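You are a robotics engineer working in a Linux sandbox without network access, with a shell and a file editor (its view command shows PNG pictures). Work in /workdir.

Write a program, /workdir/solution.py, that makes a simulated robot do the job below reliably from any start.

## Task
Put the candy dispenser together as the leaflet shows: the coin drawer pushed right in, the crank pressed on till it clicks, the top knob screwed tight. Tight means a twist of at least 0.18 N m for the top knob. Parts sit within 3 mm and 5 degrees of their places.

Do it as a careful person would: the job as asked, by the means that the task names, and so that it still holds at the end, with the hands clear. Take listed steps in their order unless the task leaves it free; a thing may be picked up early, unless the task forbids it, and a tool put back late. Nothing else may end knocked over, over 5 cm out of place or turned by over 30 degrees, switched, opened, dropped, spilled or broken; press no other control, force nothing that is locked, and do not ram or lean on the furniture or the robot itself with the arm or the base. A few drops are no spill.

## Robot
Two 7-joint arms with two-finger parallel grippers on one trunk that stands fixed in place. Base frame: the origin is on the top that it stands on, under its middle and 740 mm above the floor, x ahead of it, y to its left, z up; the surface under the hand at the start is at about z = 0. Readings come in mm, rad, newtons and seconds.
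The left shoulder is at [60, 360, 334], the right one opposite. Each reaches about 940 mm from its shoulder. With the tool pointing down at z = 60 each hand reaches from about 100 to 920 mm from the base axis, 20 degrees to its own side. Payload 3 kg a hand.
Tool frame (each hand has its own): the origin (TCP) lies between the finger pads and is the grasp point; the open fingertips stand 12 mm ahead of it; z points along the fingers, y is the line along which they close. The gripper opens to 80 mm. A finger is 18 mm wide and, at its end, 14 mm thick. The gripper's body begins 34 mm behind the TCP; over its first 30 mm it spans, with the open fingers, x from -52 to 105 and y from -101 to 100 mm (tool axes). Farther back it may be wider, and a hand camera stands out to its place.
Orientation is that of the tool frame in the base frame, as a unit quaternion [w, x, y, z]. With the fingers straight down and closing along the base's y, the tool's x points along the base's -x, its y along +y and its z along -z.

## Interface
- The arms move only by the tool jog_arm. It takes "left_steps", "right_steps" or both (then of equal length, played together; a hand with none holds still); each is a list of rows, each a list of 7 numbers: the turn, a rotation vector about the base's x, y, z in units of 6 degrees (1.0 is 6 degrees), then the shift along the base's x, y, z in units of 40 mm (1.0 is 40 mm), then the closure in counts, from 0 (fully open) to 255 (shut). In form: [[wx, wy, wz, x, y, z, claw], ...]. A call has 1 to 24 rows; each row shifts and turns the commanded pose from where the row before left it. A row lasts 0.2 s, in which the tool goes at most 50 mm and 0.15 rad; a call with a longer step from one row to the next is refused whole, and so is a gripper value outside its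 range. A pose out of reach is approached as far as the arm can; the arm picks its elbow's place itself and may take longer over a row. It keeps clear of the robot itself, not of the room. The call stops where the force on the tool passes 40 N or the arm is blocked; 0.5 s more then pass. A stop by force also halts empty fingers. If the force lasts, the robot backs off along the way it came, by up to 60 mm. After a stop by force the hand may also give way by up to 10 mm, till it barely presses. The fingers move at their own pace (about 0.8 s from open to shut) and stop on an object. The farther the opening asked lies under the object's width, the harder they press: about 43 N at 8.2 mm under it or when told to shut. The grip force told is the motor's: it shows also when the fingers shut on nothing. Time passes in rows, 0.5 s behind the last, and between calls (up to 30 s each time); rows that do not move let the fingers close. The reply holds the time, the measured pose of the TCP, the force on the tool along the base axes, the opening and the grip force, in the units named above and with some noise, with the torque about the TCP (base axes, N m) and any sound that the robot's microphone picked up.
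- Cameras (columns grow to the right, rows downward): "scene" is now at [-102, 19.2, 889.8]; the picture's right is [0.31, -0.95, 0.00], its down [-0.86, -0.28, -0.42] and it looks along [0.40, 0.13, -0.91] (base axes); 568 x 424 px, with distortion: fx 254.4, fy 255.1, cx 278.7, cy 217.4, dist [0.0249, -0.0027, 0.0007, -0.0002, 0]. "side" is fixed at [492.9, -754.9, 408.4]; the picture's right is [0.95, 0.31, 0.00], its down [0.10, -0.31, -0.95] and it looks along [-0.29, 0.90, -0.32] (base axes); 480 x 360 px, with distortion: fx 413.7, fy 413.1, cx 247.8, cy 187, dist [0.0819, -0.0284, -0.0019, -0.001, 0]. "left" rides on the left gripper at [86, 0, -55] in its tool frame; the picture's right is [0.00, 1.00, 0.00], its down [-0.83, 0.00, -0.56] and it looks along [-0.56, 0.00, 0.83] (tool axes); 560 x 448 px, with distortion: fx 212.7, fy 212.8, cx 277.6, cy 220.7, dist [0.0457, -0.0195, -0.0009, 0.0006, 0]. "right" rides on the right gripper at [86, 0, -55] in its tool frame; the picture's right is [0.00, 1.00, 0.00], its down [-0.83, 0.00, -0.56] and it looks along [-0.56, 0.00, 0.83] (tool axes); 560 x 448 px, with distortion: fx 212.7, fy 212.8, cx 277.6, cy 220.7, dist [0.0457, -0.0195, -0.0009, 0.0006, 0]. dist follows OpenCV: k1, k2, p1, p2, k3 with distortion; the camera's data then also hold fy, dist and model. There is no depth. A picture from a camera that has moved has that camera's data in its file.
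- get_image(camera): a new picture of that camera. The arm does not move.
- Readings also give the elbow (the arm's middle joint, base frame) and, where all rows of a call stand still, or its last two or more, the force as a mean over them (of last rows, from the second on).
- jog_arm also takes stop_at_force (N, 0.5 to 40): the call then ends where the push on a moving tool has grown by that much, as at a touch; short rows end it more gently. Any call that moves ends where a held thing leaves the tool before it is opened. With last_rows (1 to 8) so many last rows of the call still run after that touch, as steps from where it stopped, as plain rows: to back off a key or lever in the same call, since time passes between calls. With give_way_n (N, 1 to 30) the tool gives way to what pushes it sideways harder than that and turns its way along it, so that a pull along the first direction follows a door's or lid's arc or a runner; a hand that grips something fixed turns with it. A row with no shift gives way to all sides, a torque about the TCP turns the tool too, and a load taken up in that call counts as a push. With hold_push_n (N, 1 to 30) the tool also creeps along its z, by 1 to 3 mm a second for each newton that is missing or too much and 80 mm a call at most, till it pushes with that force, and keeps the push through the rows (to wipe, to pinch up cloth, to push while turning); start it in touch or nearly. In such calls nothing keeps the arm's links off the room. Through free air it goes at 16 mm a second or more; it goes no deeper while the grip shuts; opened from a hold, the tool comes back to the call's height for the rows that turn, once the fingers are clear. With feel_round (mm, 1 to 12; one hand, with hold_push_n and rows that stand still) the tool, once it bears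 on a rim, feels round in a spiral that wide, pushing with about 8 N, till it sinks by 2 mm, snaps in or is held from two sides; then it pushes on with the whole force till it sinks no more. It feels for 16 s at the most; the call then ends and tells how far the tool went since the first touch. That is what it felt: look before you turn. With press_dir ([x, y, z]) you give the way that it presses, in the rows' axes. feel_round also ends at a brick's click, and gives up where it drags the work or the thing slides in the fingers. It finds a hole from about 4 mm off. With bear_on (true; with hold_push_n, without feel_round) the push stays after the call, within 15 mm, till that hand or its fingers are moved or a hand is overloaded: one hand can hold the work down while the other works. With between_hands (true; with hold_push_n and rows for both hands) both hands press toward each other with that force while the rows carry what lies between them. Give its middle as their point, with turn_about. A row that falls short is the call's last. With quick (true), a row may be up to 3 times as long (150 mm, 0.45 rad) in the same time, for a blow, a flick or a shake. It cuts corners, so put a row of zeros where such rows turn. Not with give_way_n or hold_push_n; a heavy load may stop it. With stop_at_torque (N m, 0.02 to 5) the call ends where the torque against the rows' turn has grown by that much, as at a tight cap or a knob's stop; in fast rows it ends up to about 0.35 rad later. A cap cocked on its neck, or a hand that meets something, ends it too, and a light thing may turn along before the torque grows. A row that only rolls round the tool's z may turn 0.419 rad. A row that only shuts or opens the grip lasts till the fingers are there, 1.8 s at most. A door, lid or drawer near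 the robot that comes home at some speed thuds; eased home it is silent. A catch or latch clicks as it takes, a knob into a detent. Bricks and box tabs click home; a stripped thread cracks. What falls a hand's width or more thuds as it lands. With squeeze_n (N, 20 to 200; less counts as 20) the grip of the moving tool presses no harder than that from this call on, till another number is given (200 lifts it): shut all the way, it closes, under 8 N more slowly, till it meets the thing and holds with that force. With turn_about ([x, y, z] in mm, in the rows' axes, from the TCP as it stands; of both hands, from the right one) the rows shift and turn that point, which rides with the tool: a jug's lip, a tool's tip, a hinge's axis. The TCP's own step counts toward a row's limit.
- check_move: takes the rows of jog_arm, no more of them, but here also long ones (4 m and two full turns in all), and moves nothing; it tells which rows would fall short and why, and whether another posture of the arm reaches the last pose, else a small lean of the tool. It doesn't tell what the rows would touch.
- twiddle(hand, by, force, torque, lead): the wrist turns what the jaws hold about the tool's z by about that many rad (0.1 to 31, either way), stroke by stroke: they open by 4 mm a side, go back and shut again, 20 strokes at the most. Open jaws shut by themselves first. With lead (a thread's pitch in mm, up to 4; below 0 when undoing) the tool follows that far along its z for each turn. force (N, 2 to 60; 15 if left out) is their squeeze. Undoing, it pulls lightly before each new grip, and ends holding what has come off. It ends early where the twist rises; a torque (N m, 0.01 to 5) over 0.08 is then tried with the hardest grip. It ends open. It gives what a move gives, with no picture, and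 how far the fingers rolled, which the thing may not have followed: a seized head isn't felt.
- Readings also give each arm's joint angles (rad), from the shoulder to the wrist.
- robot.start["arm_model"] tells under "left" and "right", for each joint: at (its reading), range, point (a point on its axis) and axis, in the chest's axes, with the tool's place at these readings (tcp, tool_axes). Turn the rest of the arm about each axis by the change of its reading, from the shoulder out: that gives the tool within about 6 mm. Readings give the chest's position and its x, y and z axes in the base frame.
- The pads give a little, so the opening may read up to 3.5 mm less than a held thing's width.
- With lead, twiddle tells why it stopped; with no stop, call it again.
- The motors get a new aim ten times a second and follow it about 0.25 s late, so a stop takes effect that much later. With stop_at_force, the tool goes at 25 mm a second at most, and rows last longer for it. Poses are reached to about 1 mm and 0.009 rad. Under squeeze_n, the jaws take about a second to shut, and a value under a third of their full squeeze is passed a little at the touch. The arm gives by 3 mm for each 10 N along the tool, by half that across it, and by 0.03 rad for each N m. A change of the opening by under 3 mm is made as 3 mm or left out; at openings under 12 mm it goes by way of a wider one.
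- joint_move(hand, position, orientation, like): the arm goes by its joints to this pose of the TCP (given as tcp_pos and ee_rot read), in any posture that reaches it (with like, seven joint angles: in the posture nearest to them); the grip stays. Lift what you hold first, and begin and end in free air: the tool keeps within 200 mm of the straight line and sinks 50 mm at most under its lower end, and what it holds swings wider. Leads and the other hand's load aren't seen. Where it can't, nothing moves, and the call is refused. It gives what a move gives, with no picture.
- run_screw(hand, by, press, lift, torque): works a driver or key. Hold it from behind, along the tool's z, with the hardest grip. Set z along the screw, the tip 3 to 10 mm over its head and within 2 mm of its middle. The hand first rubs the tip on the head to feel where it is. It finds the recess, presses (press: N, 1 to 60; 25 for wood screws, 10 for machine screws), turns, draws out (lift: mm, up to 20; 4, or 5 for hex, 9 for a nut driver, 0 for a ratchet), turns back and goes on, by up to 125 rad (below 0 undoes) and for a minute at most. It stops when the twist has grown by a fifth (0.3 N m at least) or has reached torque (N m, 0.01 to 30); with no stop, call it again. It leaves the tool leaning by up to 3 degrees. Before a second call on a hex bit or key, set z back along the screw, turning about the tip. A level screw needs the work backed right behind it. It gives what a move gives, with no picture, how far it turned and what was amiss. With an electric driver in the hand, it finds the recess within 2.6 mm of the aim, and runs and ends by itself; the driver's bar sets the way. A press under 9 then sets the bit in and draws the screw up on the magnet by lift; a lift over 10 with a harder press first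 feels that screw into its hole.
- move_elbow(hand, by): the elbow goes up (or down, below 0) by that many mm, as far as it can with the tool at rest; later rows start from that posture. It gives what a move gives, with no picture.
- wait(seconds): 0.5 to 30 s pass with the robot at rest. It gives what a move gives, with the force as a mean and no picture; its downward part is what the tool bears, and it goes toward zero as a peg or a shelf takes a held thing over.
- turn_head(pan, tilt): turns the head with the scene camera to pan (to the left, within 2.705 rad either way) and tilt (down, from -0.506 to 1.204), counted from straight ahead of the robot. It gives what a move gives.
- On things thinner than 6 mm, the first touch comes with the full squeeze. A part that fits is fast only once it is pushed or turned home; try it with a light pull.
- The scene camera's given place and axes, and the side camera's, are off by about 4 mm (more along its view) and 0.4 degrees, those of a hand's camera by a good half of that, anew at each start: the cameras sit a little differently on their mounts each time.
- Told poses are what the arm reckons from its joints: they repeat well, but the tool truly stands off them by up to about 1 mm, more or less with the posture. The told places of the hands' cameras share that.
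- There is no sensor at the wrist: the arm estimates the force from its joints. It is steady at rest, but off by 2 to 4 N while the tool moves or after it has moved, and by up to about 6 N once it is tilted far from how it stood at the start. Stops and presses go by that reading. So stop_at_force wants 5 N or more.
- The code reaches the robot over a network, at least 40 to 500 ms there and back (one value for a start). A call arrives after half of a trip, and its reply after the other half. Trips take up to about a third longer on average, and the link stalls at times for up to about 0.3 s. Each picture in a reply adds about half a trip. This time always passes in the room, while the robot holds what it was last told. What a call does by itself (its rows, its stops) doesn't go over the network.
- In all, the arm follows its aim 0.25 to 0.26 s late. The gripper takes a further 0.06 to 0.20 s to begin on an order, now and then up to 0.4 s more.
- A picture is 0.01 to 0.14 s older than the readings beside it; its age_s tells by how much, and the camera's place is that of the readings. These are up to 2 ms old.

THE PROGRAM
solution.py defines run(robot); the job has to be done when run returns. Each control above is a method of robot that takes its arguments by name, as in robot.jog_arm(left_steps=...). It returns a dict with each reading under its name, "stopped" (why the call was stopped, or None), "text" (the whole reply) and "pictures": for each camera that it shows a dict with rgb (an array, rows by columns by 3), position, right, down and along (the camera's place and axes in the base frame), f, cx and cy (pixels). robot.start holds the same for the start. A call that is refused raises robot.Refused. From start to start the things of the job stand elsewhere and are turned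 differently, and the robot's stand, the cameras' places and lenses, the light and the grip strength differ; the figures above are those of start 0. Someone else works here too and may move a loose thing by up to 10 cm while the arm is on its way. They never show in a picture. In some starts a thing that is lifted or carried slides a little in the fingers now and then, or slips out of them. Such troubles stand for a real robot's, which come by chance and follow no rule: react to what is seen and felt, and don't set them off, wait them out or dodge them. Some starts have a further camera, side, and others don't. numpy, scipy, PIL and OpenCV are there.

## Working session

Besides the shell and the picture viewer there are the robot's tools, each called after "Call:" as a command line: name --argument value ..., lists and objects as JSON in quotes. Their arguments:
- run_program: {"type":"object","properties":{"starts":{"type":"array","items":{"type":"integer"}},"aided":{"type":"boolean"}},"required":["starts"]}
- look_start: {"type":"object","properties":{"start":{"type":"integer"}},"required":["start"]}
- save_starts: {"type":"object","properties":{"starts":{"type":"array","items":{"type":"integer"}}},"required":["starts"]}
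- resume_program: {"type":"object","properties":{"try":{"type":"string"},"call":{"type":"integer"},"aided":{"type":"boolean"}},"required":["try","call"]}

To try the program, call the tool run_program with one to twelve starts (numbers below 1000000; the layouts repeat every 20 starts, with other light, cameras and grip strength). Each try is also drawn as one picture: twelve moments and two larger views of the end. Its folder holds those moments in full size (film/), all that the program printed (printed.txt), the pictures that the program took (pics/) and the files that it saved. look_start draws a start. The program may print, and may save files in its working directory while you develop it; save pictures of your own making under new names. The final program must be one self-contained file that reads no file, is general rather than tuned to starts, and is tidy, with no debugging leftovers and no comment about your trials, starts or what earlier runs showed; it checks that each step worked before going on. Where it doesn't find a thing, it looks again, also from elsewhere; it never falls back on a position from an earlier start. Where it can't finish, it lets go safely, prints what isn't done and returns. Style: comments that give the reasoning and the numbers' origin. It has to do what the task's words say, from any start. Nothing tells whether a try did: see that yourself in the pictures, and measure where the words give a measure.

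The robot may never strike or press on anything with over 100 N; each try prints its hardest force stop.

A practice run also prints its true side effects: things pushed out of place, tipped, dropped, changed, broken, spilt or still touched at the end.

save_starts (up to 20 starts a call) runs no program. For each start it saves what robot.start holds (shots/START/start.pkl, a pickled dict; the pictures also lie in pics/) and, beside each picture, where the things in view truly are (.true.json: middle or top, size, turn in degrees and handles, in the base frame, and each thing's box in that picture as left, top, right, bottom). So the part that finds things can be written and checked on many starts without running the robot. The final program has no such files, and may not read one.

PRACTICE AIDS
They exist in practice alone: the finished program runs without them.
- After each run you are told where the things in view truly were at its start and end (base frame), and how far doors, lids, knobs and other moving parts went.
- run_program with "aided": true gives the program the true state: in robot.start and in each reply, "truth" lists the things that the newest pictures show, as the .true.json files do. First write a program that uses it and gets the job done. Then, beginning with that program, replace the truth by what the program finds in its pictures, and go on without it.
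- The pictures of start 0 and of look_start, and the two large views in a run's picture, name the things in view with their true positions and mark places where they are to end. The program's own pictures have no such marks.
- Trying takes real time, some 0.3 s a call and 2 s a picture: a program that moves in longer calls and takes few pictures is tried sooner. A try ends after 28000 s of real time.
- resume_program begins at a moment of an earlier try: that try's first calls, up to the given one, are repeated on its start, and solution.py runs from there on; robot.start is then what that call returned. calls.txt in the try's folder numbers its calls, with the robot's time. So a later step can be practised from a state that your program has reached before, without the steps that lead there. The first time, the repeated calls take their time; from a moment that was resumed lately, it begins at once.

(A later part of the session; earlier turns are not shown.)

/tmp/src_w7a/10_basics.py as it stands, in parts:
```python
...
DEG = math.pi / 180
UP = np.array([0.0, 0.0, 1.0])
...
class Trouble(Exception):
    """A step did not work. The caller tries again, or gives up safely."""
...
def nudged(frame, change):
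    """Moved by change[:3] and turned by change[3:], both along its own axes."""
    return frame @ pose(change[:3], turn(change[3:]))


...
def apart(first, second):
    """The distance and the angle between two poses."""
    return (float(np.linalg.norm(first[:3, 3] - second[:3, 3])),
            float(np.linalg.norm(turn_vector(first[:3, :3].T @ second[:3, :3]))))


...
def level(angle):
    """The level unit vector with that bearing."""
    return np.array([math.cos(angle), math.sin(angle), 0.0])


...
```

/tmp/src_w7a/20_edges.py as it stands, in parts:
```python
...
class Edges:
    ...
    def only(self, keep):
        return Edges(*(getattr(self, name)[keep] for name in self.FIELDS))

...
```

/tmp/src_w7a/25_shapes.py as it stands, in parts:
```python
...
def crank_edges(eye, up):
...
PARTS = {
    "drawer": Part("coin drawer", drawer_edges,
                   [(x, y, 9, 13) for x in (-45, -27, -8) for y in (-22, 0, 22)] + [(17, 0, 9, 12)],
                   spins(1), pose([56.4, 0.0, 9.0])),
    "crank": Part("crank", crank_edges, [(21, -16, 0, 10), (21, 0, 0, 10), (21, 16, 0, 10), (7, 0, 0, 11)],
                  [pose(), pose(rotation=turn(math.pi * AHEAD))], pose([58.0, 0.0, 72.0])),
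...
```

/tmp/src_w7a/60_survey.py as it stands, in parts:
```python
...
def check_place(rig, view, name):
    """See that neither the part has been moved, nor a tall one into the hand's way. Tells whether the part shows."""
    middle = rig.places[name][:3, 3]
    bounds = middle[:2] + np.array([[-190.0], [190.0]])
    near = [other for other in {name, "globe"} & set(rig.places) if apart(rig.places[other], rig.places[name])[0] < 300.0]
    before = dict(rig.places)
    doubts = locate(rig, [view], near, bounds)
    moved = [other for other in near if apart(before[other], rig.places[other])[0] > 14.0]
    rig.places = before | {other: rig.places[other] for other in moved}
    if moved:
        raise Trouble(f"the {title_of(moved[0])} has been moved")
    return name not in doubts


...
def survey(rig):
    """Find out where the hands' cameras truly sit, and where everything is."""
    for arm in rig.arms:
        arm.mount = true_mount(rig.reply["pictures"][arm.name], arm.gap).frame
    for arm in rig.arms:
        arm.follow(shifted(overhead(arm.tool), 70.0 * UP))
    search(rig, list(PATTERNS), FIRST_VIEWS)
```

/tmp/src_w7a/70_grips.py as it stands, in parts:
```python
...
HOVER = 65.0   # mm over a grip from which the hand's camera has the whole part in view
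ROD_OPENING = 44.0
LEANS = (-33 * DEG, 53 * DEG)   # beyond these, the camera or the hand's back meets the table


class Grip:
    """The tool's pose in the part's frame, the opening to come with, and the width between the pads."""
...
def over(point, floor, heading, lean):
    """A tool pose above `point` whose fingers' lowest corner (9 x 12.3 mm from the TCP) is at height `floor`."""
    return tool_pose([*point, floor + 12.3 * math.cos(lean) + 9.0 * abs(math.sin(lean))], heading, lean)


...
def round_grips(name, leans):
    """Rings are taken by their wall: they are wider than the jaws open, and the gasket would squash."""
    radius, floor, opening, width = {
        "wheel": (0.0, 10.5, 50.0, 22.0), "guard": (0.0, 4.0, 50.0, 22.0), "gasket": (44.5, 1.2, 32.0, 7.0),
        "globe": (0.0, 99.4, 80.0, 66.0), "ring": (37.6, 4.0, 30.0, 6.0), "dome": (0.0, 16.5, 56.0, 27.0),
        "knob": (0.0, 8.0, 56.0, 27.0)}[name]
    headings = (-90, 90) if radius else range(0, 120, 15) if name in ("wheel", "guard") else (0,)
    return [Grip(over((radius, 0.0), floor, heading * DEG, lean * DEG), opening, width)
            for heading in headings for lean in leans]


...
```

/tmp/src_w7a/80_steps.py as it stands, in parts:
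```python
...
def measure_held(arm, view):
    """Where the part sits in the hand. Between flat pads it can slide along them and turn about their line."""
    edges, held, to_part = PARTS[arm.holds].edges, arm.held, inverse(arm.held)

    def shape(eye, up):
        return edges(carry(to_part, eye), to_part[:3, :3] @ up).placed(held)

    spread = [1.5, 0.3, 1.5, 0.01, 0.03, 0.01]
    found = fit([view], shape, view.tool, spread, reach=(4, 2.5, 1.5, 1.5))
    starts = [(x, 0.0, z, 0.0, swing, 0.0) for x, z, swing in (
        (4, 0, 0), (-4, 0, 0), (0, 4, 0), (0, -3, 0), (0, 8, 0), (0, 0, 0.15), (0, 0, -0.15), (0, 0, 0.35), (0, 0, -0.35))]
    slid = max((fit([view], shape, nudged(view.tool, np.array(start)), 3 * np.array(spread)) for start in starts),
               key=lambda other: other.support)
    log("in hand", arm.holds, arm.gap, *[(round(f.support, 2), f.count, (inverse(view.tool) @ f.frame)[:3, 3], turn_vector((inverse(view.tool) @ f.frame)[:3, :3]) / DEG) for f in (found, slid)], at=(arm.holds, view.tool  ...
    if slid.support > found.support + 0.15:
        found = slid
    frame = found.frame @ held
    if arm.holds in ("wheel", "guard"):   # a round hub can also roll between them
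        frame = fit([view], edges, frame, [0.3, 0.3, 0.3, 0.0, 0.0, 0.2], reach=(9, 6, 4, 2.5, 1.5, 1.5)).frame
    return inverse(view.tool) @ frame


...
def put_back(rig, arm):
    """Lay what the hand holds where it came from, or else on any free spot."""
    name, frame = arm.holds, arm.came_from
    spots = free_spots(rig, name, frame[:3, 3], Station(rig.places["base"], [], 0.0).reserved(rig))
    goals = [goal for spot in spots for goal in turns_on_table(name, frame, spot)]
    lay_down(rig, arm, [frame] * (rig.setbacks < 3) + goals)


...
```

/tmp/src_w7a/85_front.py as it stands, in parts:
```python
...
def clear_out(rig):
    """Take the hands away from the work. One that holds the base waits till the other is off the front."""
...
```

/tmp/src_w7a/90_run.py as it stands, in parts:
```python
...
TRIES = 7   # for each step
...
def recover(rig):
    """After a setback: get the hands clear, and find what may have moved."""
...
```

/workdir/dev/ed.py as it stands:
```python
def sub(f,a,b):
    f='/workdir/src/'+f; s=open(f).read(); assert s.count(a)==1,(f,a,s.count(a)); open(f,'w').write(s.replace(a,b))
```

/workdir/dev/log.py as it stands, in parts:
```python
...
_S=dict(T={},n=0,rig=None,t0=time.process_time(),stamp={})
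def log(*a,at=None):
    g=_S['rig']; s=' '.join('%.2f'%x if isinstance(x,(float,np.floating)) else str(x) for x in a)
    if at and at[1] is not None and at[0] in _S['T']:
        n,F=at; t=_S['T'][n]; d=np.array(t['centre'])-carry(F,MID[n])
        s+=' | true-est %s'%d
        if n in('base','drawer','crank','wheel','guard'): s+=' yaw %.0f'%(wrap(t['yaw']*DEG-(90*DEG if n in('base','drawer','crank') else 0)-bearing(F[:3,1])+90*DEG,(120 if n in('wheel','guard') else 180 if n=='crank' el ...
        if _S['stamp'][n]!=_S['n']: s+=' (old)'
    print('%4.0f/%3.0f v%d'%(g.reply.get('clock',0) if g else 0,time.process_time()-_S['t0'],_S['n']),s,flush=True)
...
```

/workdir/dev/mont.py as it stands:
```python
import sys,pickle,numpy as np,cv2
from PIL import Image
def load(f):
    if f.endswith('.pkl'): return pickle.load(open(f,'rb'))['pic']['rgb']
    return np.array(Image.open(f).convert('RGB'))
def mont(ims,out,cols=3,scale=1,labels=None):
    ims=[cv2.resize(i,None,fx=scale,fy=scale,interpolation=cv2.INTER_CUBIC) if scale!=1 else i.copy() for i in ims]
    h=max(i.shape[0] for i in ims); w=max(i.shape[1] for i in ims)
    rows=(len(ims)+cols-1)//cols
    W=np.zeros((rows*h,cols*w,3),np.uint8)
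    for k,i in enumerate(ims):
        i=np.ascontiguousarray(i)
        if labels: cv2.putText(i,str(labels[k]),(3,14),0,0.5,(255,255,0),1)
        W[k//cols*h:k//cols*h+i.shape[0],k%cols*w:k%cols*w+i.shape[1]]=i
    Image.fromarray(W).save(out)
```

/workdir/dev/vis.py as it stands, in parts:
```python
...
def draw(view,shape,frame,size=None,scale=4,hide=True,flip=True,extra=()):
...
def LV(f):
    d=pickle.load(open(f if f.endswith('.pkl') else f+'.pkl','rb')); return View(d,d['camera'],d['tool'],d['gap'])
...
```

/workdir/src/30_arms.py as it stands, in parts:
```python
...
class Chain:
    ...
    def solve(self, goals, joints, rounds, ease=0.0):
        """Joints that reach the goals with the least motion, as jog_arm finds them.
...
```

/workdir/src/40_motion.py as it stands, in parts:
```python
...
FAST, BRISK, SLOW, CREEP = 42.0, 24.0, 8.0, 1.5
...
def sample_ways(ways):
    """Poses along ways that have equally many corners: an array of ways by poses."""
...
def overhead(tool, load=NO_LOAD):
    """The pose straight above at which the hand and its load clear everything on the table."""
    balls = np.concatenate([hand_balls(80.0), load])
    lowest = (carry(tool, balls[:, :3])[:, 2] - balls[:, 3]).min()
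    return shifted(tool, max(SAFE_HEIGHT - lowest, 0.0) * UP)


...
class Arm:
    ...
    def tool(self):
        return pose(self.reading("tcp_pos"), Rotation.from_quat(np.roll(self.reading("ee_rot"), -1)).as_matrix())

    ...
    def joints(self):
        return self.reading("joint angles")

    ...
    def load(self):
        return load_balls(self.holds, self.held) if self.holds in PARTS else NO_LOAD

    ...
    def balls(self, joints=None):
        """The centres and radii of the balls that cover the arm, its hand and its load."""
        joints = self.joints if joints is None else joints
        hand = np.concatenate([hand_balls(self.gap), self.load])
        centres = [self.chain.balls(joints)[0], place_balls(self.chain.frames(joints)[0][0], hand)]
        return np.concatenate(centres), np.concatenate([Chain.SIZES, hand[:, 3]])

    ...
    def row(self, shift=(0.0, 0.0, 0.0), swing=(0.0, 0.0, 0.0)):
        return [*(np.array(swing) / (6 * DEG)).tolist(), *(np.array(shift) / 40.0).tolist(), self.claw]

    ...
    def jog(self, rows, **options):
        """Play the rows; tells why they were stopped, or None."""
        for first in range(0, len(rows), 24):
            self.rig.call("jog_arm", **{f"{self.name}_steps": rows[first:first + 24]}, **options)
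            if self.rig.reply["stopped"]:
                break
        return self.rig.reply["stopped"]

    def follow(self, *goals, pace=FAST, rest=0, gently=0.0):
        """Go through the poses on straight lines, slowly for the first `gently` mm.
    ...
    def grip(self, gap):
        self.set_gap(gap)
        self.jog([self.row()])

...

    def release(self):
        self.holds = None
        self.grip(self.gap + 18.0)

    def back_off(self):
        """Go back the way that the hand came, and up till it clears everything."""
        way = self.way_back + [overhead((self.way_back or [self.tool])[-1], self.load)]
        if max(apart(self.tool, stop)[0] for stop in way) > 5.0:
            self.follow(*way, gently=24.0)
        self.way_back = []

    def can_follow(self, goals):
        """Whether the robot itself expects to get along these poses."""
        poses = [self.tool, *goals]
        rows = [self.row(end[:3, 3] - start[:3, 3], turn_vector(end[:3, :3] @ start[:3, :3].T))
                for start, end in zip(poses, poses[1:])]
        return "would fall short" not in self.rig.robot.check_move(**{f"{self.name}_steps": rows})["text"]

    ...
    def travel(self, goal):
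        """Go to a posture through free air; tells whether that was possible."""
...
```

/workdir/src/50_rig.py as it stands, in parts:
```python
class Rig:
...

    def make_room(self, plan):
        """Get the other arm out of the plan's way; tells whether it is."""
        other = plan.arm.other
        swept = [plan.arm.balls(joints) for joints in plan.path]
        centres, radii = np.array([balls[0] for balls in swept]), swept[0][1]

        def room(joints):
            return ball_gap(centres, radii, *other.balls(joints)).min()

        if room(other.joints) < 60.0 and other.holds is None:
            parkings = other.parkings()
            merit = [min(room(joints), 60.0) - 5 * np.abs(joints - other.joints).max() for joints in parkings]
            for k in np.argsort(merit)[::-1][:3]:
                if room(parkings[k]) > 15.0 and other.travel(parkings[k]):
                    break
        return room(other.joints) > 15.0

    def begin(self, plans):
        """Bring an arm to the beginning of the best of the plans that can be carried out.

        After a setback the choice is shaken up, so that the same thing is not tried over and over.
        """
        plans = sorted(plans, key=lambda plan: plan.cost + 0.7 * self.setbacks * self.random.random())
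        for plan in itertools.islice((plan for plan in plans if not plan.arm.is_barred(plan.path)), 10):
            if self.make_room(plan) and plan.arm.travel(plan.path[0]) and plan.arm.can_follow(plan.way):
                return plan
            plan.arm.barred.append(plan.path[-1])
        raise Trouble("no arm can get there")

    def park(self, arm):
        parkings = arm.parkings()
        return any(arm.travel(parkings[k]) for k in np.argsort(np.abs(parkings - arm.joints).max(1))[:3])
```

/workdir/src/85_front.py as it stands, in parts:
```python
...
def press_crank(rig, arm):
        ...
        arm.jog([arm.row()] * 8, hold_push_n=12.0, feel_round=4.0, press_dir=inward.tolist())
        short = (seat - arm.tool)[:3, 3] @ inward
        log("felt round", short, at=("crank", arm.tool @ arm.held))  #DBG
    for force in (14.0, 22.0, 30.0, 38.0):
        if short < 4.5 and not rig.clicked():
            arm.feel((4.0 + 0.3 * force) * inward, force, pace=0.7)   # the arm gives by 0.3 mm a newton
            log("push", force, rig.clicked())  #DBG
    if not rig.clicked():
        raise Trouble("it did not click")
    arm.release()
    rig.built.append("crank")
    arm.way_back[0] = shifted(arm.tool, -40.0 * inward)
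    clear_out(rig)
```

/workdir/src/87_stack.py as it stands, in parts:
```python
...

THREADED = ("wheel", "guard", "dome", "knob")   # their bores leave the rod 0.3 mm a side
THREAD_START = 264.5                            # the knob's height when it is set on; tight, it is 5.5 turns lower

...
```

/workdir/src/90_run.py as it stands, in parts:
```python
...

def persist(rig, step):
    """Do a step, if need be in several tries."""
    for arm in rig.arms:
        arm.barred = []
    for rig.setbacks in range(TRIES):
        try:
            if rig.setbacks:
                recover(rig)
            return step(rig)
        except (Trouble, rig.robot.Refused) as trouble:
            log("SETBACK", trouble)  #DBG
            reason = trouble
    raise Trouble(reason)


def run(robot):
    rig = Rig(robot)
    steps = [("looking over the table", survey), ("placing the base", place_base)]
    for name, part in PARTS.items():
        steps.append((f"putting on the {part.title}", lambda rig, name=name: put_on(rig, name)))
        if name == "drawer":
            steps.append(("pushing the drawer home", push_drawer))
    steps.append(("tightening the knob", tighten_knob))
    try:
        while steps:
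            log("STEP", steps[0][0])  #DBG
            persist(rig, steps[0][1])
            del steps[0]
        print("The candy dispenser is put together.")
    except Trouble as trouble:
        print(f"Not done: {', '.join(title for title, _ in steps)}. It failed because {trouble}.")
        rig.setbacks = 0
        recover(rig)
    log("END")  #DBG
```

```bash
cd /workdir && cat > /tmp/c.py <<'E'
exec(open('/workdir/dev/vis.py').read())
ims=[]
for f,ch in (('031_start120/v042',[-1,-.8,.3,.8,-7.7,-.6]),('031_start118/v025',[2.9,.3,-2.4,-.9,7.2,.5]),('031_start119/v027',[-2,.2,.5,.6,-.5,-.3]),('031_start104/v028',[-4.4,.4,5.2,0,-20,0])):
    try: d=pickle.load(open('runs/'+f+'.pkl','rb'))
    except Exception as e: print(e); continue
    v=LV('runs/'+f); print(d['T']['crank'], d['held'][:3,3], math.degrees(math.asin(v.tool[2,0])))
    ch=np.array(ch,float); ch[3:]*=DEG
    a=draw(v,crank_edges,v.tool@d['held'],size=380); b=draw(v,crank_edges,nudged(v.tool,ch)@d['held'],size=380)
    c=draw(v,lambda e,u:crank_edges(e,u).only(np.abs(crank_edges(e,u).point[:,1])>22.5),v.tool@d['held'],size=380)
    ims.append(np.vstack([a,b,c]))
cv2.imwrite('/tmp/a.png',np.hstack(ims)[...,::-1])
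E
OMP_NUM_THREADS=1 python3 /tmp/c.py; sed -n 1,400p src/20_edges.py | grep -n "def \|^class " 
```

```text
{'name': 'dispenser crank', 'centre': [300.0, -63.0, 69.0], 'size': [46.0, 18.0, 28.0], 'yaw': -47.0, 'tilt': 90, 'foot_top_z': [60.0, 79.0]} [13.14  0.   22.09] 60.22164360802506
{'name': 'dispenser crank', 'centre': [312.0, 115.0, 71.0], 'size': [46.0, 18.0, 28.0], 'yaw': -151.0, 'tilt': 90, 'foot_top_z': [62.0, 81.0]} [ 9.41  0.   18.73] 40.79415404402316
{'name': 'dispenser crank', 'centre': [282.0, 195.0, 70.0], 'size': [46.0, 18.0, 28.0], 'yaw': 120.0, 'tilt': 90, 'foot_top_z': [61.0, 79.0]} [ 9.43 -0.   18.63] 41.228291193096986
{'name': 'dispenser crank', 'centre': [278.0, -148.0, 72.0], 'size': [46.0, 18.0, 28.0], 'yaw': 90.0, 'tilt': 87, 'foot_top_z': [62.0, 82.0]} [ 9.79  0.   19.05] 40.96435525748397
18:class Edges:
28:    def __init__(self, point, along, out, colour, faces, crease):
36:    def __add__(self, other):
39:    def only(self, keep):
42:    def placed(self, frame):
47:    def facing(self, eye):
56:def join(parts):
61:def line(start, end, face, out, colour, crease=True, step=2.0):
70:def circle(radius, z, colour, crease=True, inner=False, top=True, span=(0.0, 2 * math.pi), step=3.0):
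81:def box_outline(low, high, colour, trim=1.0):
94:def swell(edges, eye, radius):
101:def rounded_box(low, high, radius, eye, colour):
106:def shaft(start, end, radius, eye, colour, step=2.0):
112:def ball(centre, radius, eye, colour, count=90):
123:def sheen(core, radius, span, eye, up):
140:def panel(corners, face, colour, step=2.0):
151:def behind_box(points, eye, low, high):
160:def behind_drum(points, eye, radius, bottom, top):
171:def behind_balls(points, eye, balls):
179:class View:
182:    def __init__(self, picture, camera, tool=None, gap=None):
192:    def eye(self):
195:    def pixels(self, points):
207:    def inside(self, pixels, border=3):
211:    def sample(self, pixels, image=None):
216:    def hidden(self, points, margin=1.0):
228:    def past(self, balls):
234:    def normals(self, edges):
242:    def find_edges(self, pixels, across, colour, reach):
261:class Fit:
264:    def __init__(self, frame, support, count):
268:def fit(views, shape, guess, spread, reach=(6, 4, 2.5, 1.5, 1.5), faint=6.0):
310:def best_fit(views, shape, guess, spread, apart_by=3.0, **options):
325:def hand_boxes(gap):
335:def finger_edges(gap):
339:        def edge(start, end, out, colour, step):
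355:def true_mount(picture, gap):
```

View /tmp/a.png

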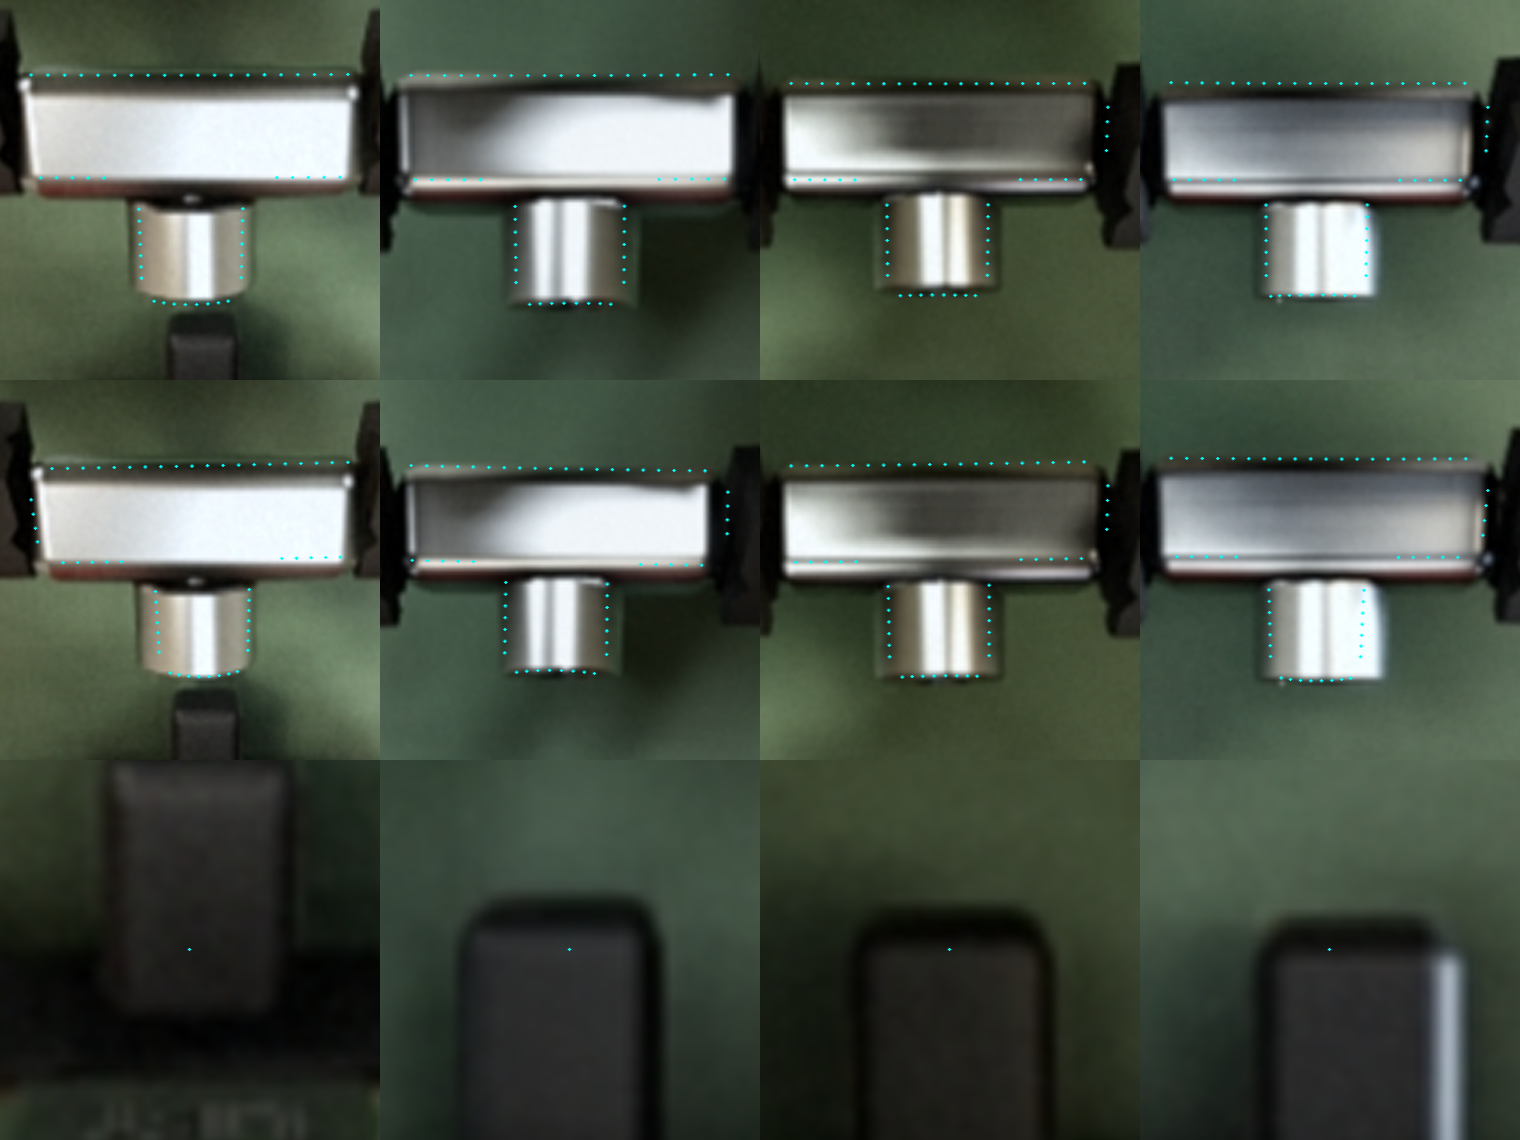

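```bash
cd /workdir && cat > /tmp/e.py <<'E'
exec(open('/workdir/dev/ed.py').read())
# crank in hand
sub('80_steps.py','''    if slid.support > found.support + 0.15:
''','''    if slid.support > found.support + (0.3 if arm.holds == "crank" else 0.15):   # its chrome shows few true edges
''')
# making room along any path
sub('50_rig.py','''    def make_room(self, plan):
        """Get the other arm out of the plan's way; tells whether it is."""
        other = plan.arm.other
        swept = [plan.arm.balls(joints) for joints in plan.path]
''','''    def make_room(self, arm, path):
        """Get the other arm out of the way of these postures; tells whether it is."""
        other, swept = arm.other, [arm.balls(joints) for joints in path]
''')
sub('50_rig.py','''        if room(other.joints) < 60.0 and other.holds is None:
''','''        if room(other.joints) < 60.0 and other.holds is None and not other.way_back:
''')
sub('50_rig.py','''            if self.make_room(plan) and plan.arm.travel(plan.path[0]) and plan.arm.can_follow(plan.way):
                return plan
            plan.arm.barred.append(plan.path[-1])
''','''            if self.make_room(plan.arm, plan.path) and self.bring(plan.arm, plan.path[0]) and plan.arm.can_follow(plan.way):
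                return plan
            log("barred", plan.arm.name, plan.way[-1][:3, 3], plan.path[0], dump=plan)  #DBG
            plan.arm.barred.append(plan.path[-1])
''')
sub('50_rig.py','''    def begin(self, plans):''','''    def bring(self, arm, goal):
        """Bring an arm to a posture, if need be after the other has made room for its swing."""
        swing = arm.joints + np.linspace(0.0, 1.0, 12)[:, None] * (goal - arm.joints)
        return arm.travel(goal) or (self.make_room(arm, swing) and arm.travel(goal))

    def begin(self, plans):''')
sub('40_motion.py','''    def back_off(self):
        """Go back the way that the hand came, and up till it clears everything."""
        way = self.way_back + [overhead((self.way_back or [self.tool])[-1], self.load)]
        if max(apart(self.tool, stop)[0] for stop in way) > 5.0:
            self.follow(*way, gently=24.0)
        self.way_back = []
''','''    def postures(self, goals):
        """The postures that the arm will pass when it follows these poses."""
        path = [self.joints[None]]
        for goal in sample_ways([[self.tool, *goals]])[0]:
            path.append(self.chain.solve(goal, path[-1], 2)[0])
        return np.concatenate(path)

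    def back_off(self):
        """Go back the way that the hand came, and up till it clears everything."""
        way = self.way_back + [overhead((self.way_back or [self.tool])[-1], self.load)]
        if max(apart(self.tool, stop)[0] for stop in way) > 5.0:
            self.rig.make_room(self, self.postures(way))
            try:
                self.follow(*way, gently=24.0)
            except Trouble:
                # What is done of the way is not gone again. Where the robot will not go on, the joints find a way.
                done = np.argmin([apart(self.tool, stop)[0] for stop in way])
                self.way_back = way[done:-1]
                if self.rig.reply["stopped"] or self.rig.slipped or not self.rig.park(self):
                    raise
        self.way_back = []
''')
E
python3 /tmp/e.py; sed -n 179,330p src/20_edges.py
```

```text
class View:
    """A picture with its lens and the pose of its camera (x right, y down, z ahead)."""

    def __init__(self, picture, camera, tool=None, gap=None):
        self.rgb = picture["rgb"]
        self.smooth = cv2.GaussianBlur(self.rgb.astype(np.float32), (0, 0), 0.6)
        self.focal = np.array([picture["f"], picture.get("fy", picture["f"])])
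        self.centre = np.array([picture["cx"], picture["cy"]])
        self.dist = np.array(picture.get("dist", [0.0] * 5), float)
        self.camera, self.tool, self.gap = camera, tool, gap
        self.blocked = []   # further things in the way: functions of (points, eye)

    @property
    def eye(self):
        return self.camera[:3, 3]

    def pixels(self, points):
        """Where the points show; far outside the picture for those beside or behind the camera."""
        local = (np.asarray(points, float) - self.eye) @ self.camera[:3, :3]
        depth = np.maximum(local[..., 2], 1e-3)
        x, y = local[..., 0] / depth, local[..., 1] / depth
        square = np.minimum(x * x + y * y, 3.2)   # the lens's polynomial holds only to the corners
        k1, k2, p1, p2, k3 = self.dist
        gain = 1 + square * (k1 + square * (k2 + square * k3))
        flat = np.stack([x * gain + 2 * p1 * x * y + p2 * (square + 2 * x * x),
                         y * gain + p1 * (square + 2 * y * y) + 2 * p2 * x * y], -1)
        return np.clip(flat * self.focal + self.centre, -2e4, 2e4)

    def inside(self, pixels, border=3):
        height, width = self.rgb.shape[:2]
        return ((pixels >= border) & (pixels < [width - border, height - border])).all(-1)

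    def sample(self, pixels, image=None):
        grid = np.asarray(pixels, np.float32)
        return cv2.remap(self.smooth if image is None else image, grid[..., 0], grid[..., 1],
                         cv2.INTER_LINEAR, borderMode=cv2.BORDER_REPLICATE)

    def hidden(self, points, margin=1.0):
        """Which of the points lie behind the camera's own hand or another known thing."""
        result = np.zeros(len(points), bool)
        if self.tool is not None:
            to_tool = inverse(self.tool)
            local, eye = carry(to_tool, points), carry(to_tool, self.eye)
            for low, high in hand_boxes(self.gap):
                result |= behind_box(local, eye, low - margin, high + margin)
        for blocks in self.blocked:
            result |= blocks(points, self.eye)
        return result

    def past(self, balls):
        """The same view, with these balls in the way as well."""
        view = copy.copy(self)
        view.blocked = self.blocked + [lambda points, eye: behind_balls(points, eye, balls)]
        return view

    def normals(self, edges):
        """The pixels of the edge points, and the unit vectors across the edges there, outwards."""
        pixels = self.pixels(edges.point)
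        along = unit(self.pixels(edges.point + 0.1 * edges.along) - pixels)
        across = np.stack([along[:, 1], -along[:, 0]], 1)
        outward = ((self.pixels(edges.point + 0.1 * edges.out) - pixels) * across).sum(1)
        return pixels, across * np.where(outward < 0, -1.0, 1.0)[:, None]

    def find_edges(self, pixels, across, colour, reach):
        """For each point, how many pixels off the edge lies (within `reach`), and its contrast."""
        steps = np.arange(-reach - 1.0, reach + 1.01, 0.5)
        along = across[:, ::-1] * [1.0, -1.0]
        grid = pixels[:, None] + steps[None, :, None] * across[:, None]
        profile = sum(self.sample(grid + side * along[:, None]) for side in (-1.0, 0.0, 1.0)) / 3
        slope = profile[:, 2:] - profile[:, :-2]
        strength = np.where(colour.any(1)[:, None], np.einsum("nsk,nk->ns", slope, colour),
                            np.linalg.norm(slope, axis=2) / math.sqrt(3))
        middle = strength[:, 1:-1]
        peak = (middle >= strength[:, :-2]) & (middle >= strength[:, 2:])
        # Of two edges of like contrast, the nearer one is taken.
        best = np.argmax(np.where(peak, middle, 0.0) * (1 - 0.5 * (steps[2:-2] / reach) ** 2), 1)
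        rows = np.arange(len(pixels))
        before, top, after = (strength[rows, best + k] for k in range(3))
        vertex = 0.25 * (before - after) / np.minimum(before - 2 * top + after, -1e-6)
        return steps[best + 2] + np.clip(vertex, -0.5, 0.5), np.where(peak[rows, best], np.maximum(top, 0), 0.0)


class Fit:
    """A fitted pose. `support` is the share of the edge points in view that lie on an edge."""

    def __init__(self, frame, support, count):
        self.frame, self.support, self.count = frame, support, count


def fit(views, shape, guess, spread, reach=(6, 4, 2.5, 1.5, 1.5), faint=6.0):
    """The pose near `guess` at which the edges of `shape` lie best on those in the views.

    shape(eye, up) gives the edges that show from a point, both in the thing's own frame.
    `spread` is how far the guess may be off: three shifts and three turns along its
    own axes, 0 for what is known. `reach` is the width of the search in each round,
    in pixels, and `faint` the contrast below which an edge counts for less.
    """
    spread = np.maximum(np.asarray(spread, float), 1e-6)
    change, support, count = np.zeros(6), 0.0, 0
    for width in reach:
        frame = nudged(guess, change)
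        slopes, offsets, trust = [], [], []
        for view in views:
            local = shape(carry(inverse(frame), view.eye), frame[2, :3])
            edges = local.placed(frame)
            keep = view.inside(view.pixels(edges.point)) & ~view.hidden(edges.point)
            if not keep.any():
                continue
            local, edges = local.only(keep), edges.only(keep)
            pixels, across = view.normals(edges)
            offset, contrast = view.find_edges(pixels, across, edges.colour, width)
            moves = [view.pixels(carry(nudged(guess, change + 1e-3 * step), local.point)) - pixels
                     for step in np.eye(6)]
            slopes.append(np.stack([(move * across).sum(1) / 1e-3 for move in moves], 1))
            offsets.append(offset)
            trust.append(np.minimum(contrast / faint, 1.0) ** 2)
        if not slopes:
            return Fit(frame, 0.0, 0)
        slopes, offsets, trust = np.concatenate(slopes), np.concatenate(offsets), np.concatenate(trust)
        step = np.zeros(6)
        for scale in np.geomspace(width, max(width / 5, 0.35), 6):
            # Neighbouring points share their errors, so each counts as good to a pixel only.
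            weight = trust / (1 + ((offsets - slopes @ step) / scale) ** 2) ** 2
            step = np.linalg.solve((slopes.T * weight) @ slopes + np.diag(spread ** -2.0),
                                   (slopes.T * weight) @ offsets - change / spread ** 2)
        change += step
        support = float(np.mean(trust * (np.abs(offsets - slopes @ step) < 0.8)))
        count = len(offsets)
    return Fit(nudged(guess, change), support, count)


def best_fit(views, shape, guess, spread, apart_by=3.0, **options):
    """The best of several fits that begin round the guess: a small thing's edges are easily mistaken."""
    starts = [np.zeros(3)] + [apart_by * level(k * 60 * DEG) for k in range(6)]
    return max((fit(views, shape, shifted(guess, start), spread, **options) for start in starts),
               key=lambda found: found.support)


# ---------------------------------------------------------------------------
# The hand's own shape, and where its camera truly sits
# ---------------------------------------------------------------------------

# The hand camera in the tool frame, as the robot tells it on average.
MOUNT = pose([85.6, 0.0, -54.6], np.array([[0.0, -0.8273, -0.5618], [1.0, 0.0, 0.0], [0.0, -0.5618, 0.8273]]))


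def hand_boxes(gap):
    """The body and the fingers as they show to the hand's camera: boxes in the tool frame."""
    boxes = [(np.array([-21.0, -102.0, -100.0]), np.array([21.0, 102.0, -34.0]))]
    for inner, outer, back, front in ((0.0, 15.0, -6.0, 10.5), (8.0, 21.0, -14.0, -6.0), (12.0, 27.0, -34.0, -14.0)):
        for side in (-1, 1):
            near, far = sorted((side * (gap / 2 + inner), side * (gap / 2 + outer)))
```

```bash
cd /workdir && cat > /tmp/e.py <<'E'
exec(open('/workdir/dev/ed.py').read())
sub('40_motion.py','''            try:
                self.follow(*way, gently=24.0)
            except Trouble:
                # What is done of the way is not gone again. Where the robot will not go on, the joints find a way.
                done = np.argmin([apart(self.tool, stop)[0] for stop in way])
                self.way_back = way[done:-1]
                if self.rig.reply["stopped"] or self.rig.slipped or not self.rig.park(self):
                    raise
        self.way_back = []
''','''            legs = list(zip([self.tool, *way], way))
            try:
                self.follow(*way, gently=24.0)
            finally:   # should it stop on the way, what lies behind it is not gone again
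                detours = [sum(apart(self.tool, end)[0] for end in leg) - apart(*leg)[0] for leg in legs]
                self.way_back = way[np.argmin(detours):]
        self.way_back = []
''')
sub('40_motion.py','''    @property
    def other(self):''','''    @property
    def aloft(self):
        return apart(self.tool, overhead(self.tool, self.load))[0] < 25.0

    @property
    def other(self):''')
sub('40_motion.py','''    def release(self):''','''    def relax(self, way):
        """Ease a push that way. The arm is springy, and would jump ahead as the jaws open."""
        self.jog([self.row()] * 4, hold_push_n=4.0, press_dir=way.tolist())

    def release(self):''')
sub('50_rig.py','other.holds is None and not other.way_back:','other.aloft:')
sub('85_front.py','''    for arm in rig.arms:
        if arm.other.holds == "base" and arm.way_back:
            arm.follow(arm.way_back[0], pace=SLOW)
    for arm in sorted(rig.arms, key=lambda arm: -arm.tool[2, 3]):
        if arm.holds == "base":
            arm.holds = None
            arm.grip(ROD_OPENING)
        busy = arm.way_back and arm.other.way_back
        arm.back_off()
        if busy:
            rig.park(arm)
''','''    for arm in rig.arms:
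        if arm.other.holds == "base" and arm.way_back and apart(arm.tool, arm.way_back[0])[0] < 70.0:
            arm.follow(arm.way_back.pop(0), pace=SLOW)
    for arm in sorted(rig.arms, key=lambda arm: -arm.tool[2, 3]):
        if arm.holds == "base":
            arm.relax(-UP)
            arm.holds = None
            arm.grip(ROD_OPENING)
        try:
            arm.back_off()
        except Trouble:   # where the robot will not go straight on, its joints may find a way
            if rig.reply["stopped"] or not rig.park(arm):
                raise
            arm.way_back = []
''')
sub('85_front.py','''        raise Trouble("it did not click")
    arm.release()
''','''        raise Trouble("it did not click")
    arm.relax(inward)
    arm.release()
''')
sub('90_run.py','''def persist(rig, step):''','''def give_up(rig):
    """Leave the hands empty and clear, as far as that can still be done."""
    for rig.setbacks in range(TRIES):
        try:
            clear_out(rig)
            for arm in rig.arms:
                if arm.holds:
                    put_back(rig, arm)
            return
        except (Trouble, rig.robot.Refused):
            continue


def persist(rig, step):''')
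sub('90_run.py','''        rig.setbacks = 0
        recover(rig)
''','''        give_up(rig)
''')
sub('90_run.py','''log("SETBACK", trouble)''','''log("SETBACK", trouble, dump=1)''')
# cramped grips
sub('70_grips.py','''    return [Grip(over((radius, 0.0), floor, heading * DEG, lean * DEG), opening, width)
            for heading in headings for lean in leans]
''','''    grips = [Grip(over((radius, 0.0), floor, heading * DEG, lean * DEG), opening, width)
             for heading in headings for lean in leans]
    if len(leans) > 1 and name in THREADED:
        # Close to an obstacle, a hub can be had with more lean, a little higher up, by the pads' lowest corners.
        grips += [Grip(over(-short * level(heading * DEG)[:2], max(floor, least), heading * DEG, lean * DEG), opening, width, 1.5)
                  for heading in headings for lean, short, least in ((-38, 0.0, 12.5), (57, 5.0, 8.5))]
    return grips
''')
sub('87_stack.py','''THREADED = ("wheel", "guard", "dome", "knob")   # their bores leave the rod 0.3 mm a side
THREAD_START = 264.5                            # the''','''THREAD_START = 264.5   # the''')
sub('70_grips.py','''ROD_OPENING = 44.0
''','''ROD_OPENING = 44.0
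THREADED = ("wheel", "guard", "dome", "knob")   # these have a hub, whose bore leaves the rod 0.3 mm a side
''')
sub('60_survey.py','''    moved = [other for other in near if apart(before[other], rig.places[other])[0] > 14.0]
''','''    moved = [other for other in near if all(np.any(np.greater(apart(before[other] @ twin, rig.places[other]), (14.0, 0.35)))
                                            for twin in PARTS[other].twins)]
''')
s=open('/workdir/dev/log.py').read()
s=s.replace("def log(*a,at=None):\n    g=_S['rig'];","""def log(*a,at=None,dump=None):
    g=_S['rig']
    if dump is not None:
        _S['d']=_S.get('d',0)+1; a=a+('[d%02d]'%_S['d'],)
        pickle.dump(dict(reply={k:v for k,v in g.reply.items() if k not in('pictures',)},start={k:v for k,v in g.robot.start.items() if k!='pictures'},places=g.places,built=g.built,missing=g.missing,table=g.table,setbacks=g.setbacks,
          arms=[{k:getattr(m,k) for k in('holds','held','width','came_from','way_back','barred','mount','claw')} for m in g.arms],plan=(dump.arm.name,dump.way,dump.path) if dump!=1 else None),open('d%02d.pkl'%_S['d'],'wb'))
   """)
open('/workdir/dev/log.py','w').write(s)
E
python3 /tmp/e.py; export OMP_NUM_THREADS=1; python3 dev/t3.py 4 2>&1 | tail -1; ./build.sh dev/log.py
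```

```text
L 4 [ 158. -147.] -56 -> [ 158. -147.] 0 dra R0.3|cra fR5.4|whe R0.3|gua R0.3|gas L0.3|glo L0.1|rin R4.4|dom L0.1|kno fR5.1 18 31
```

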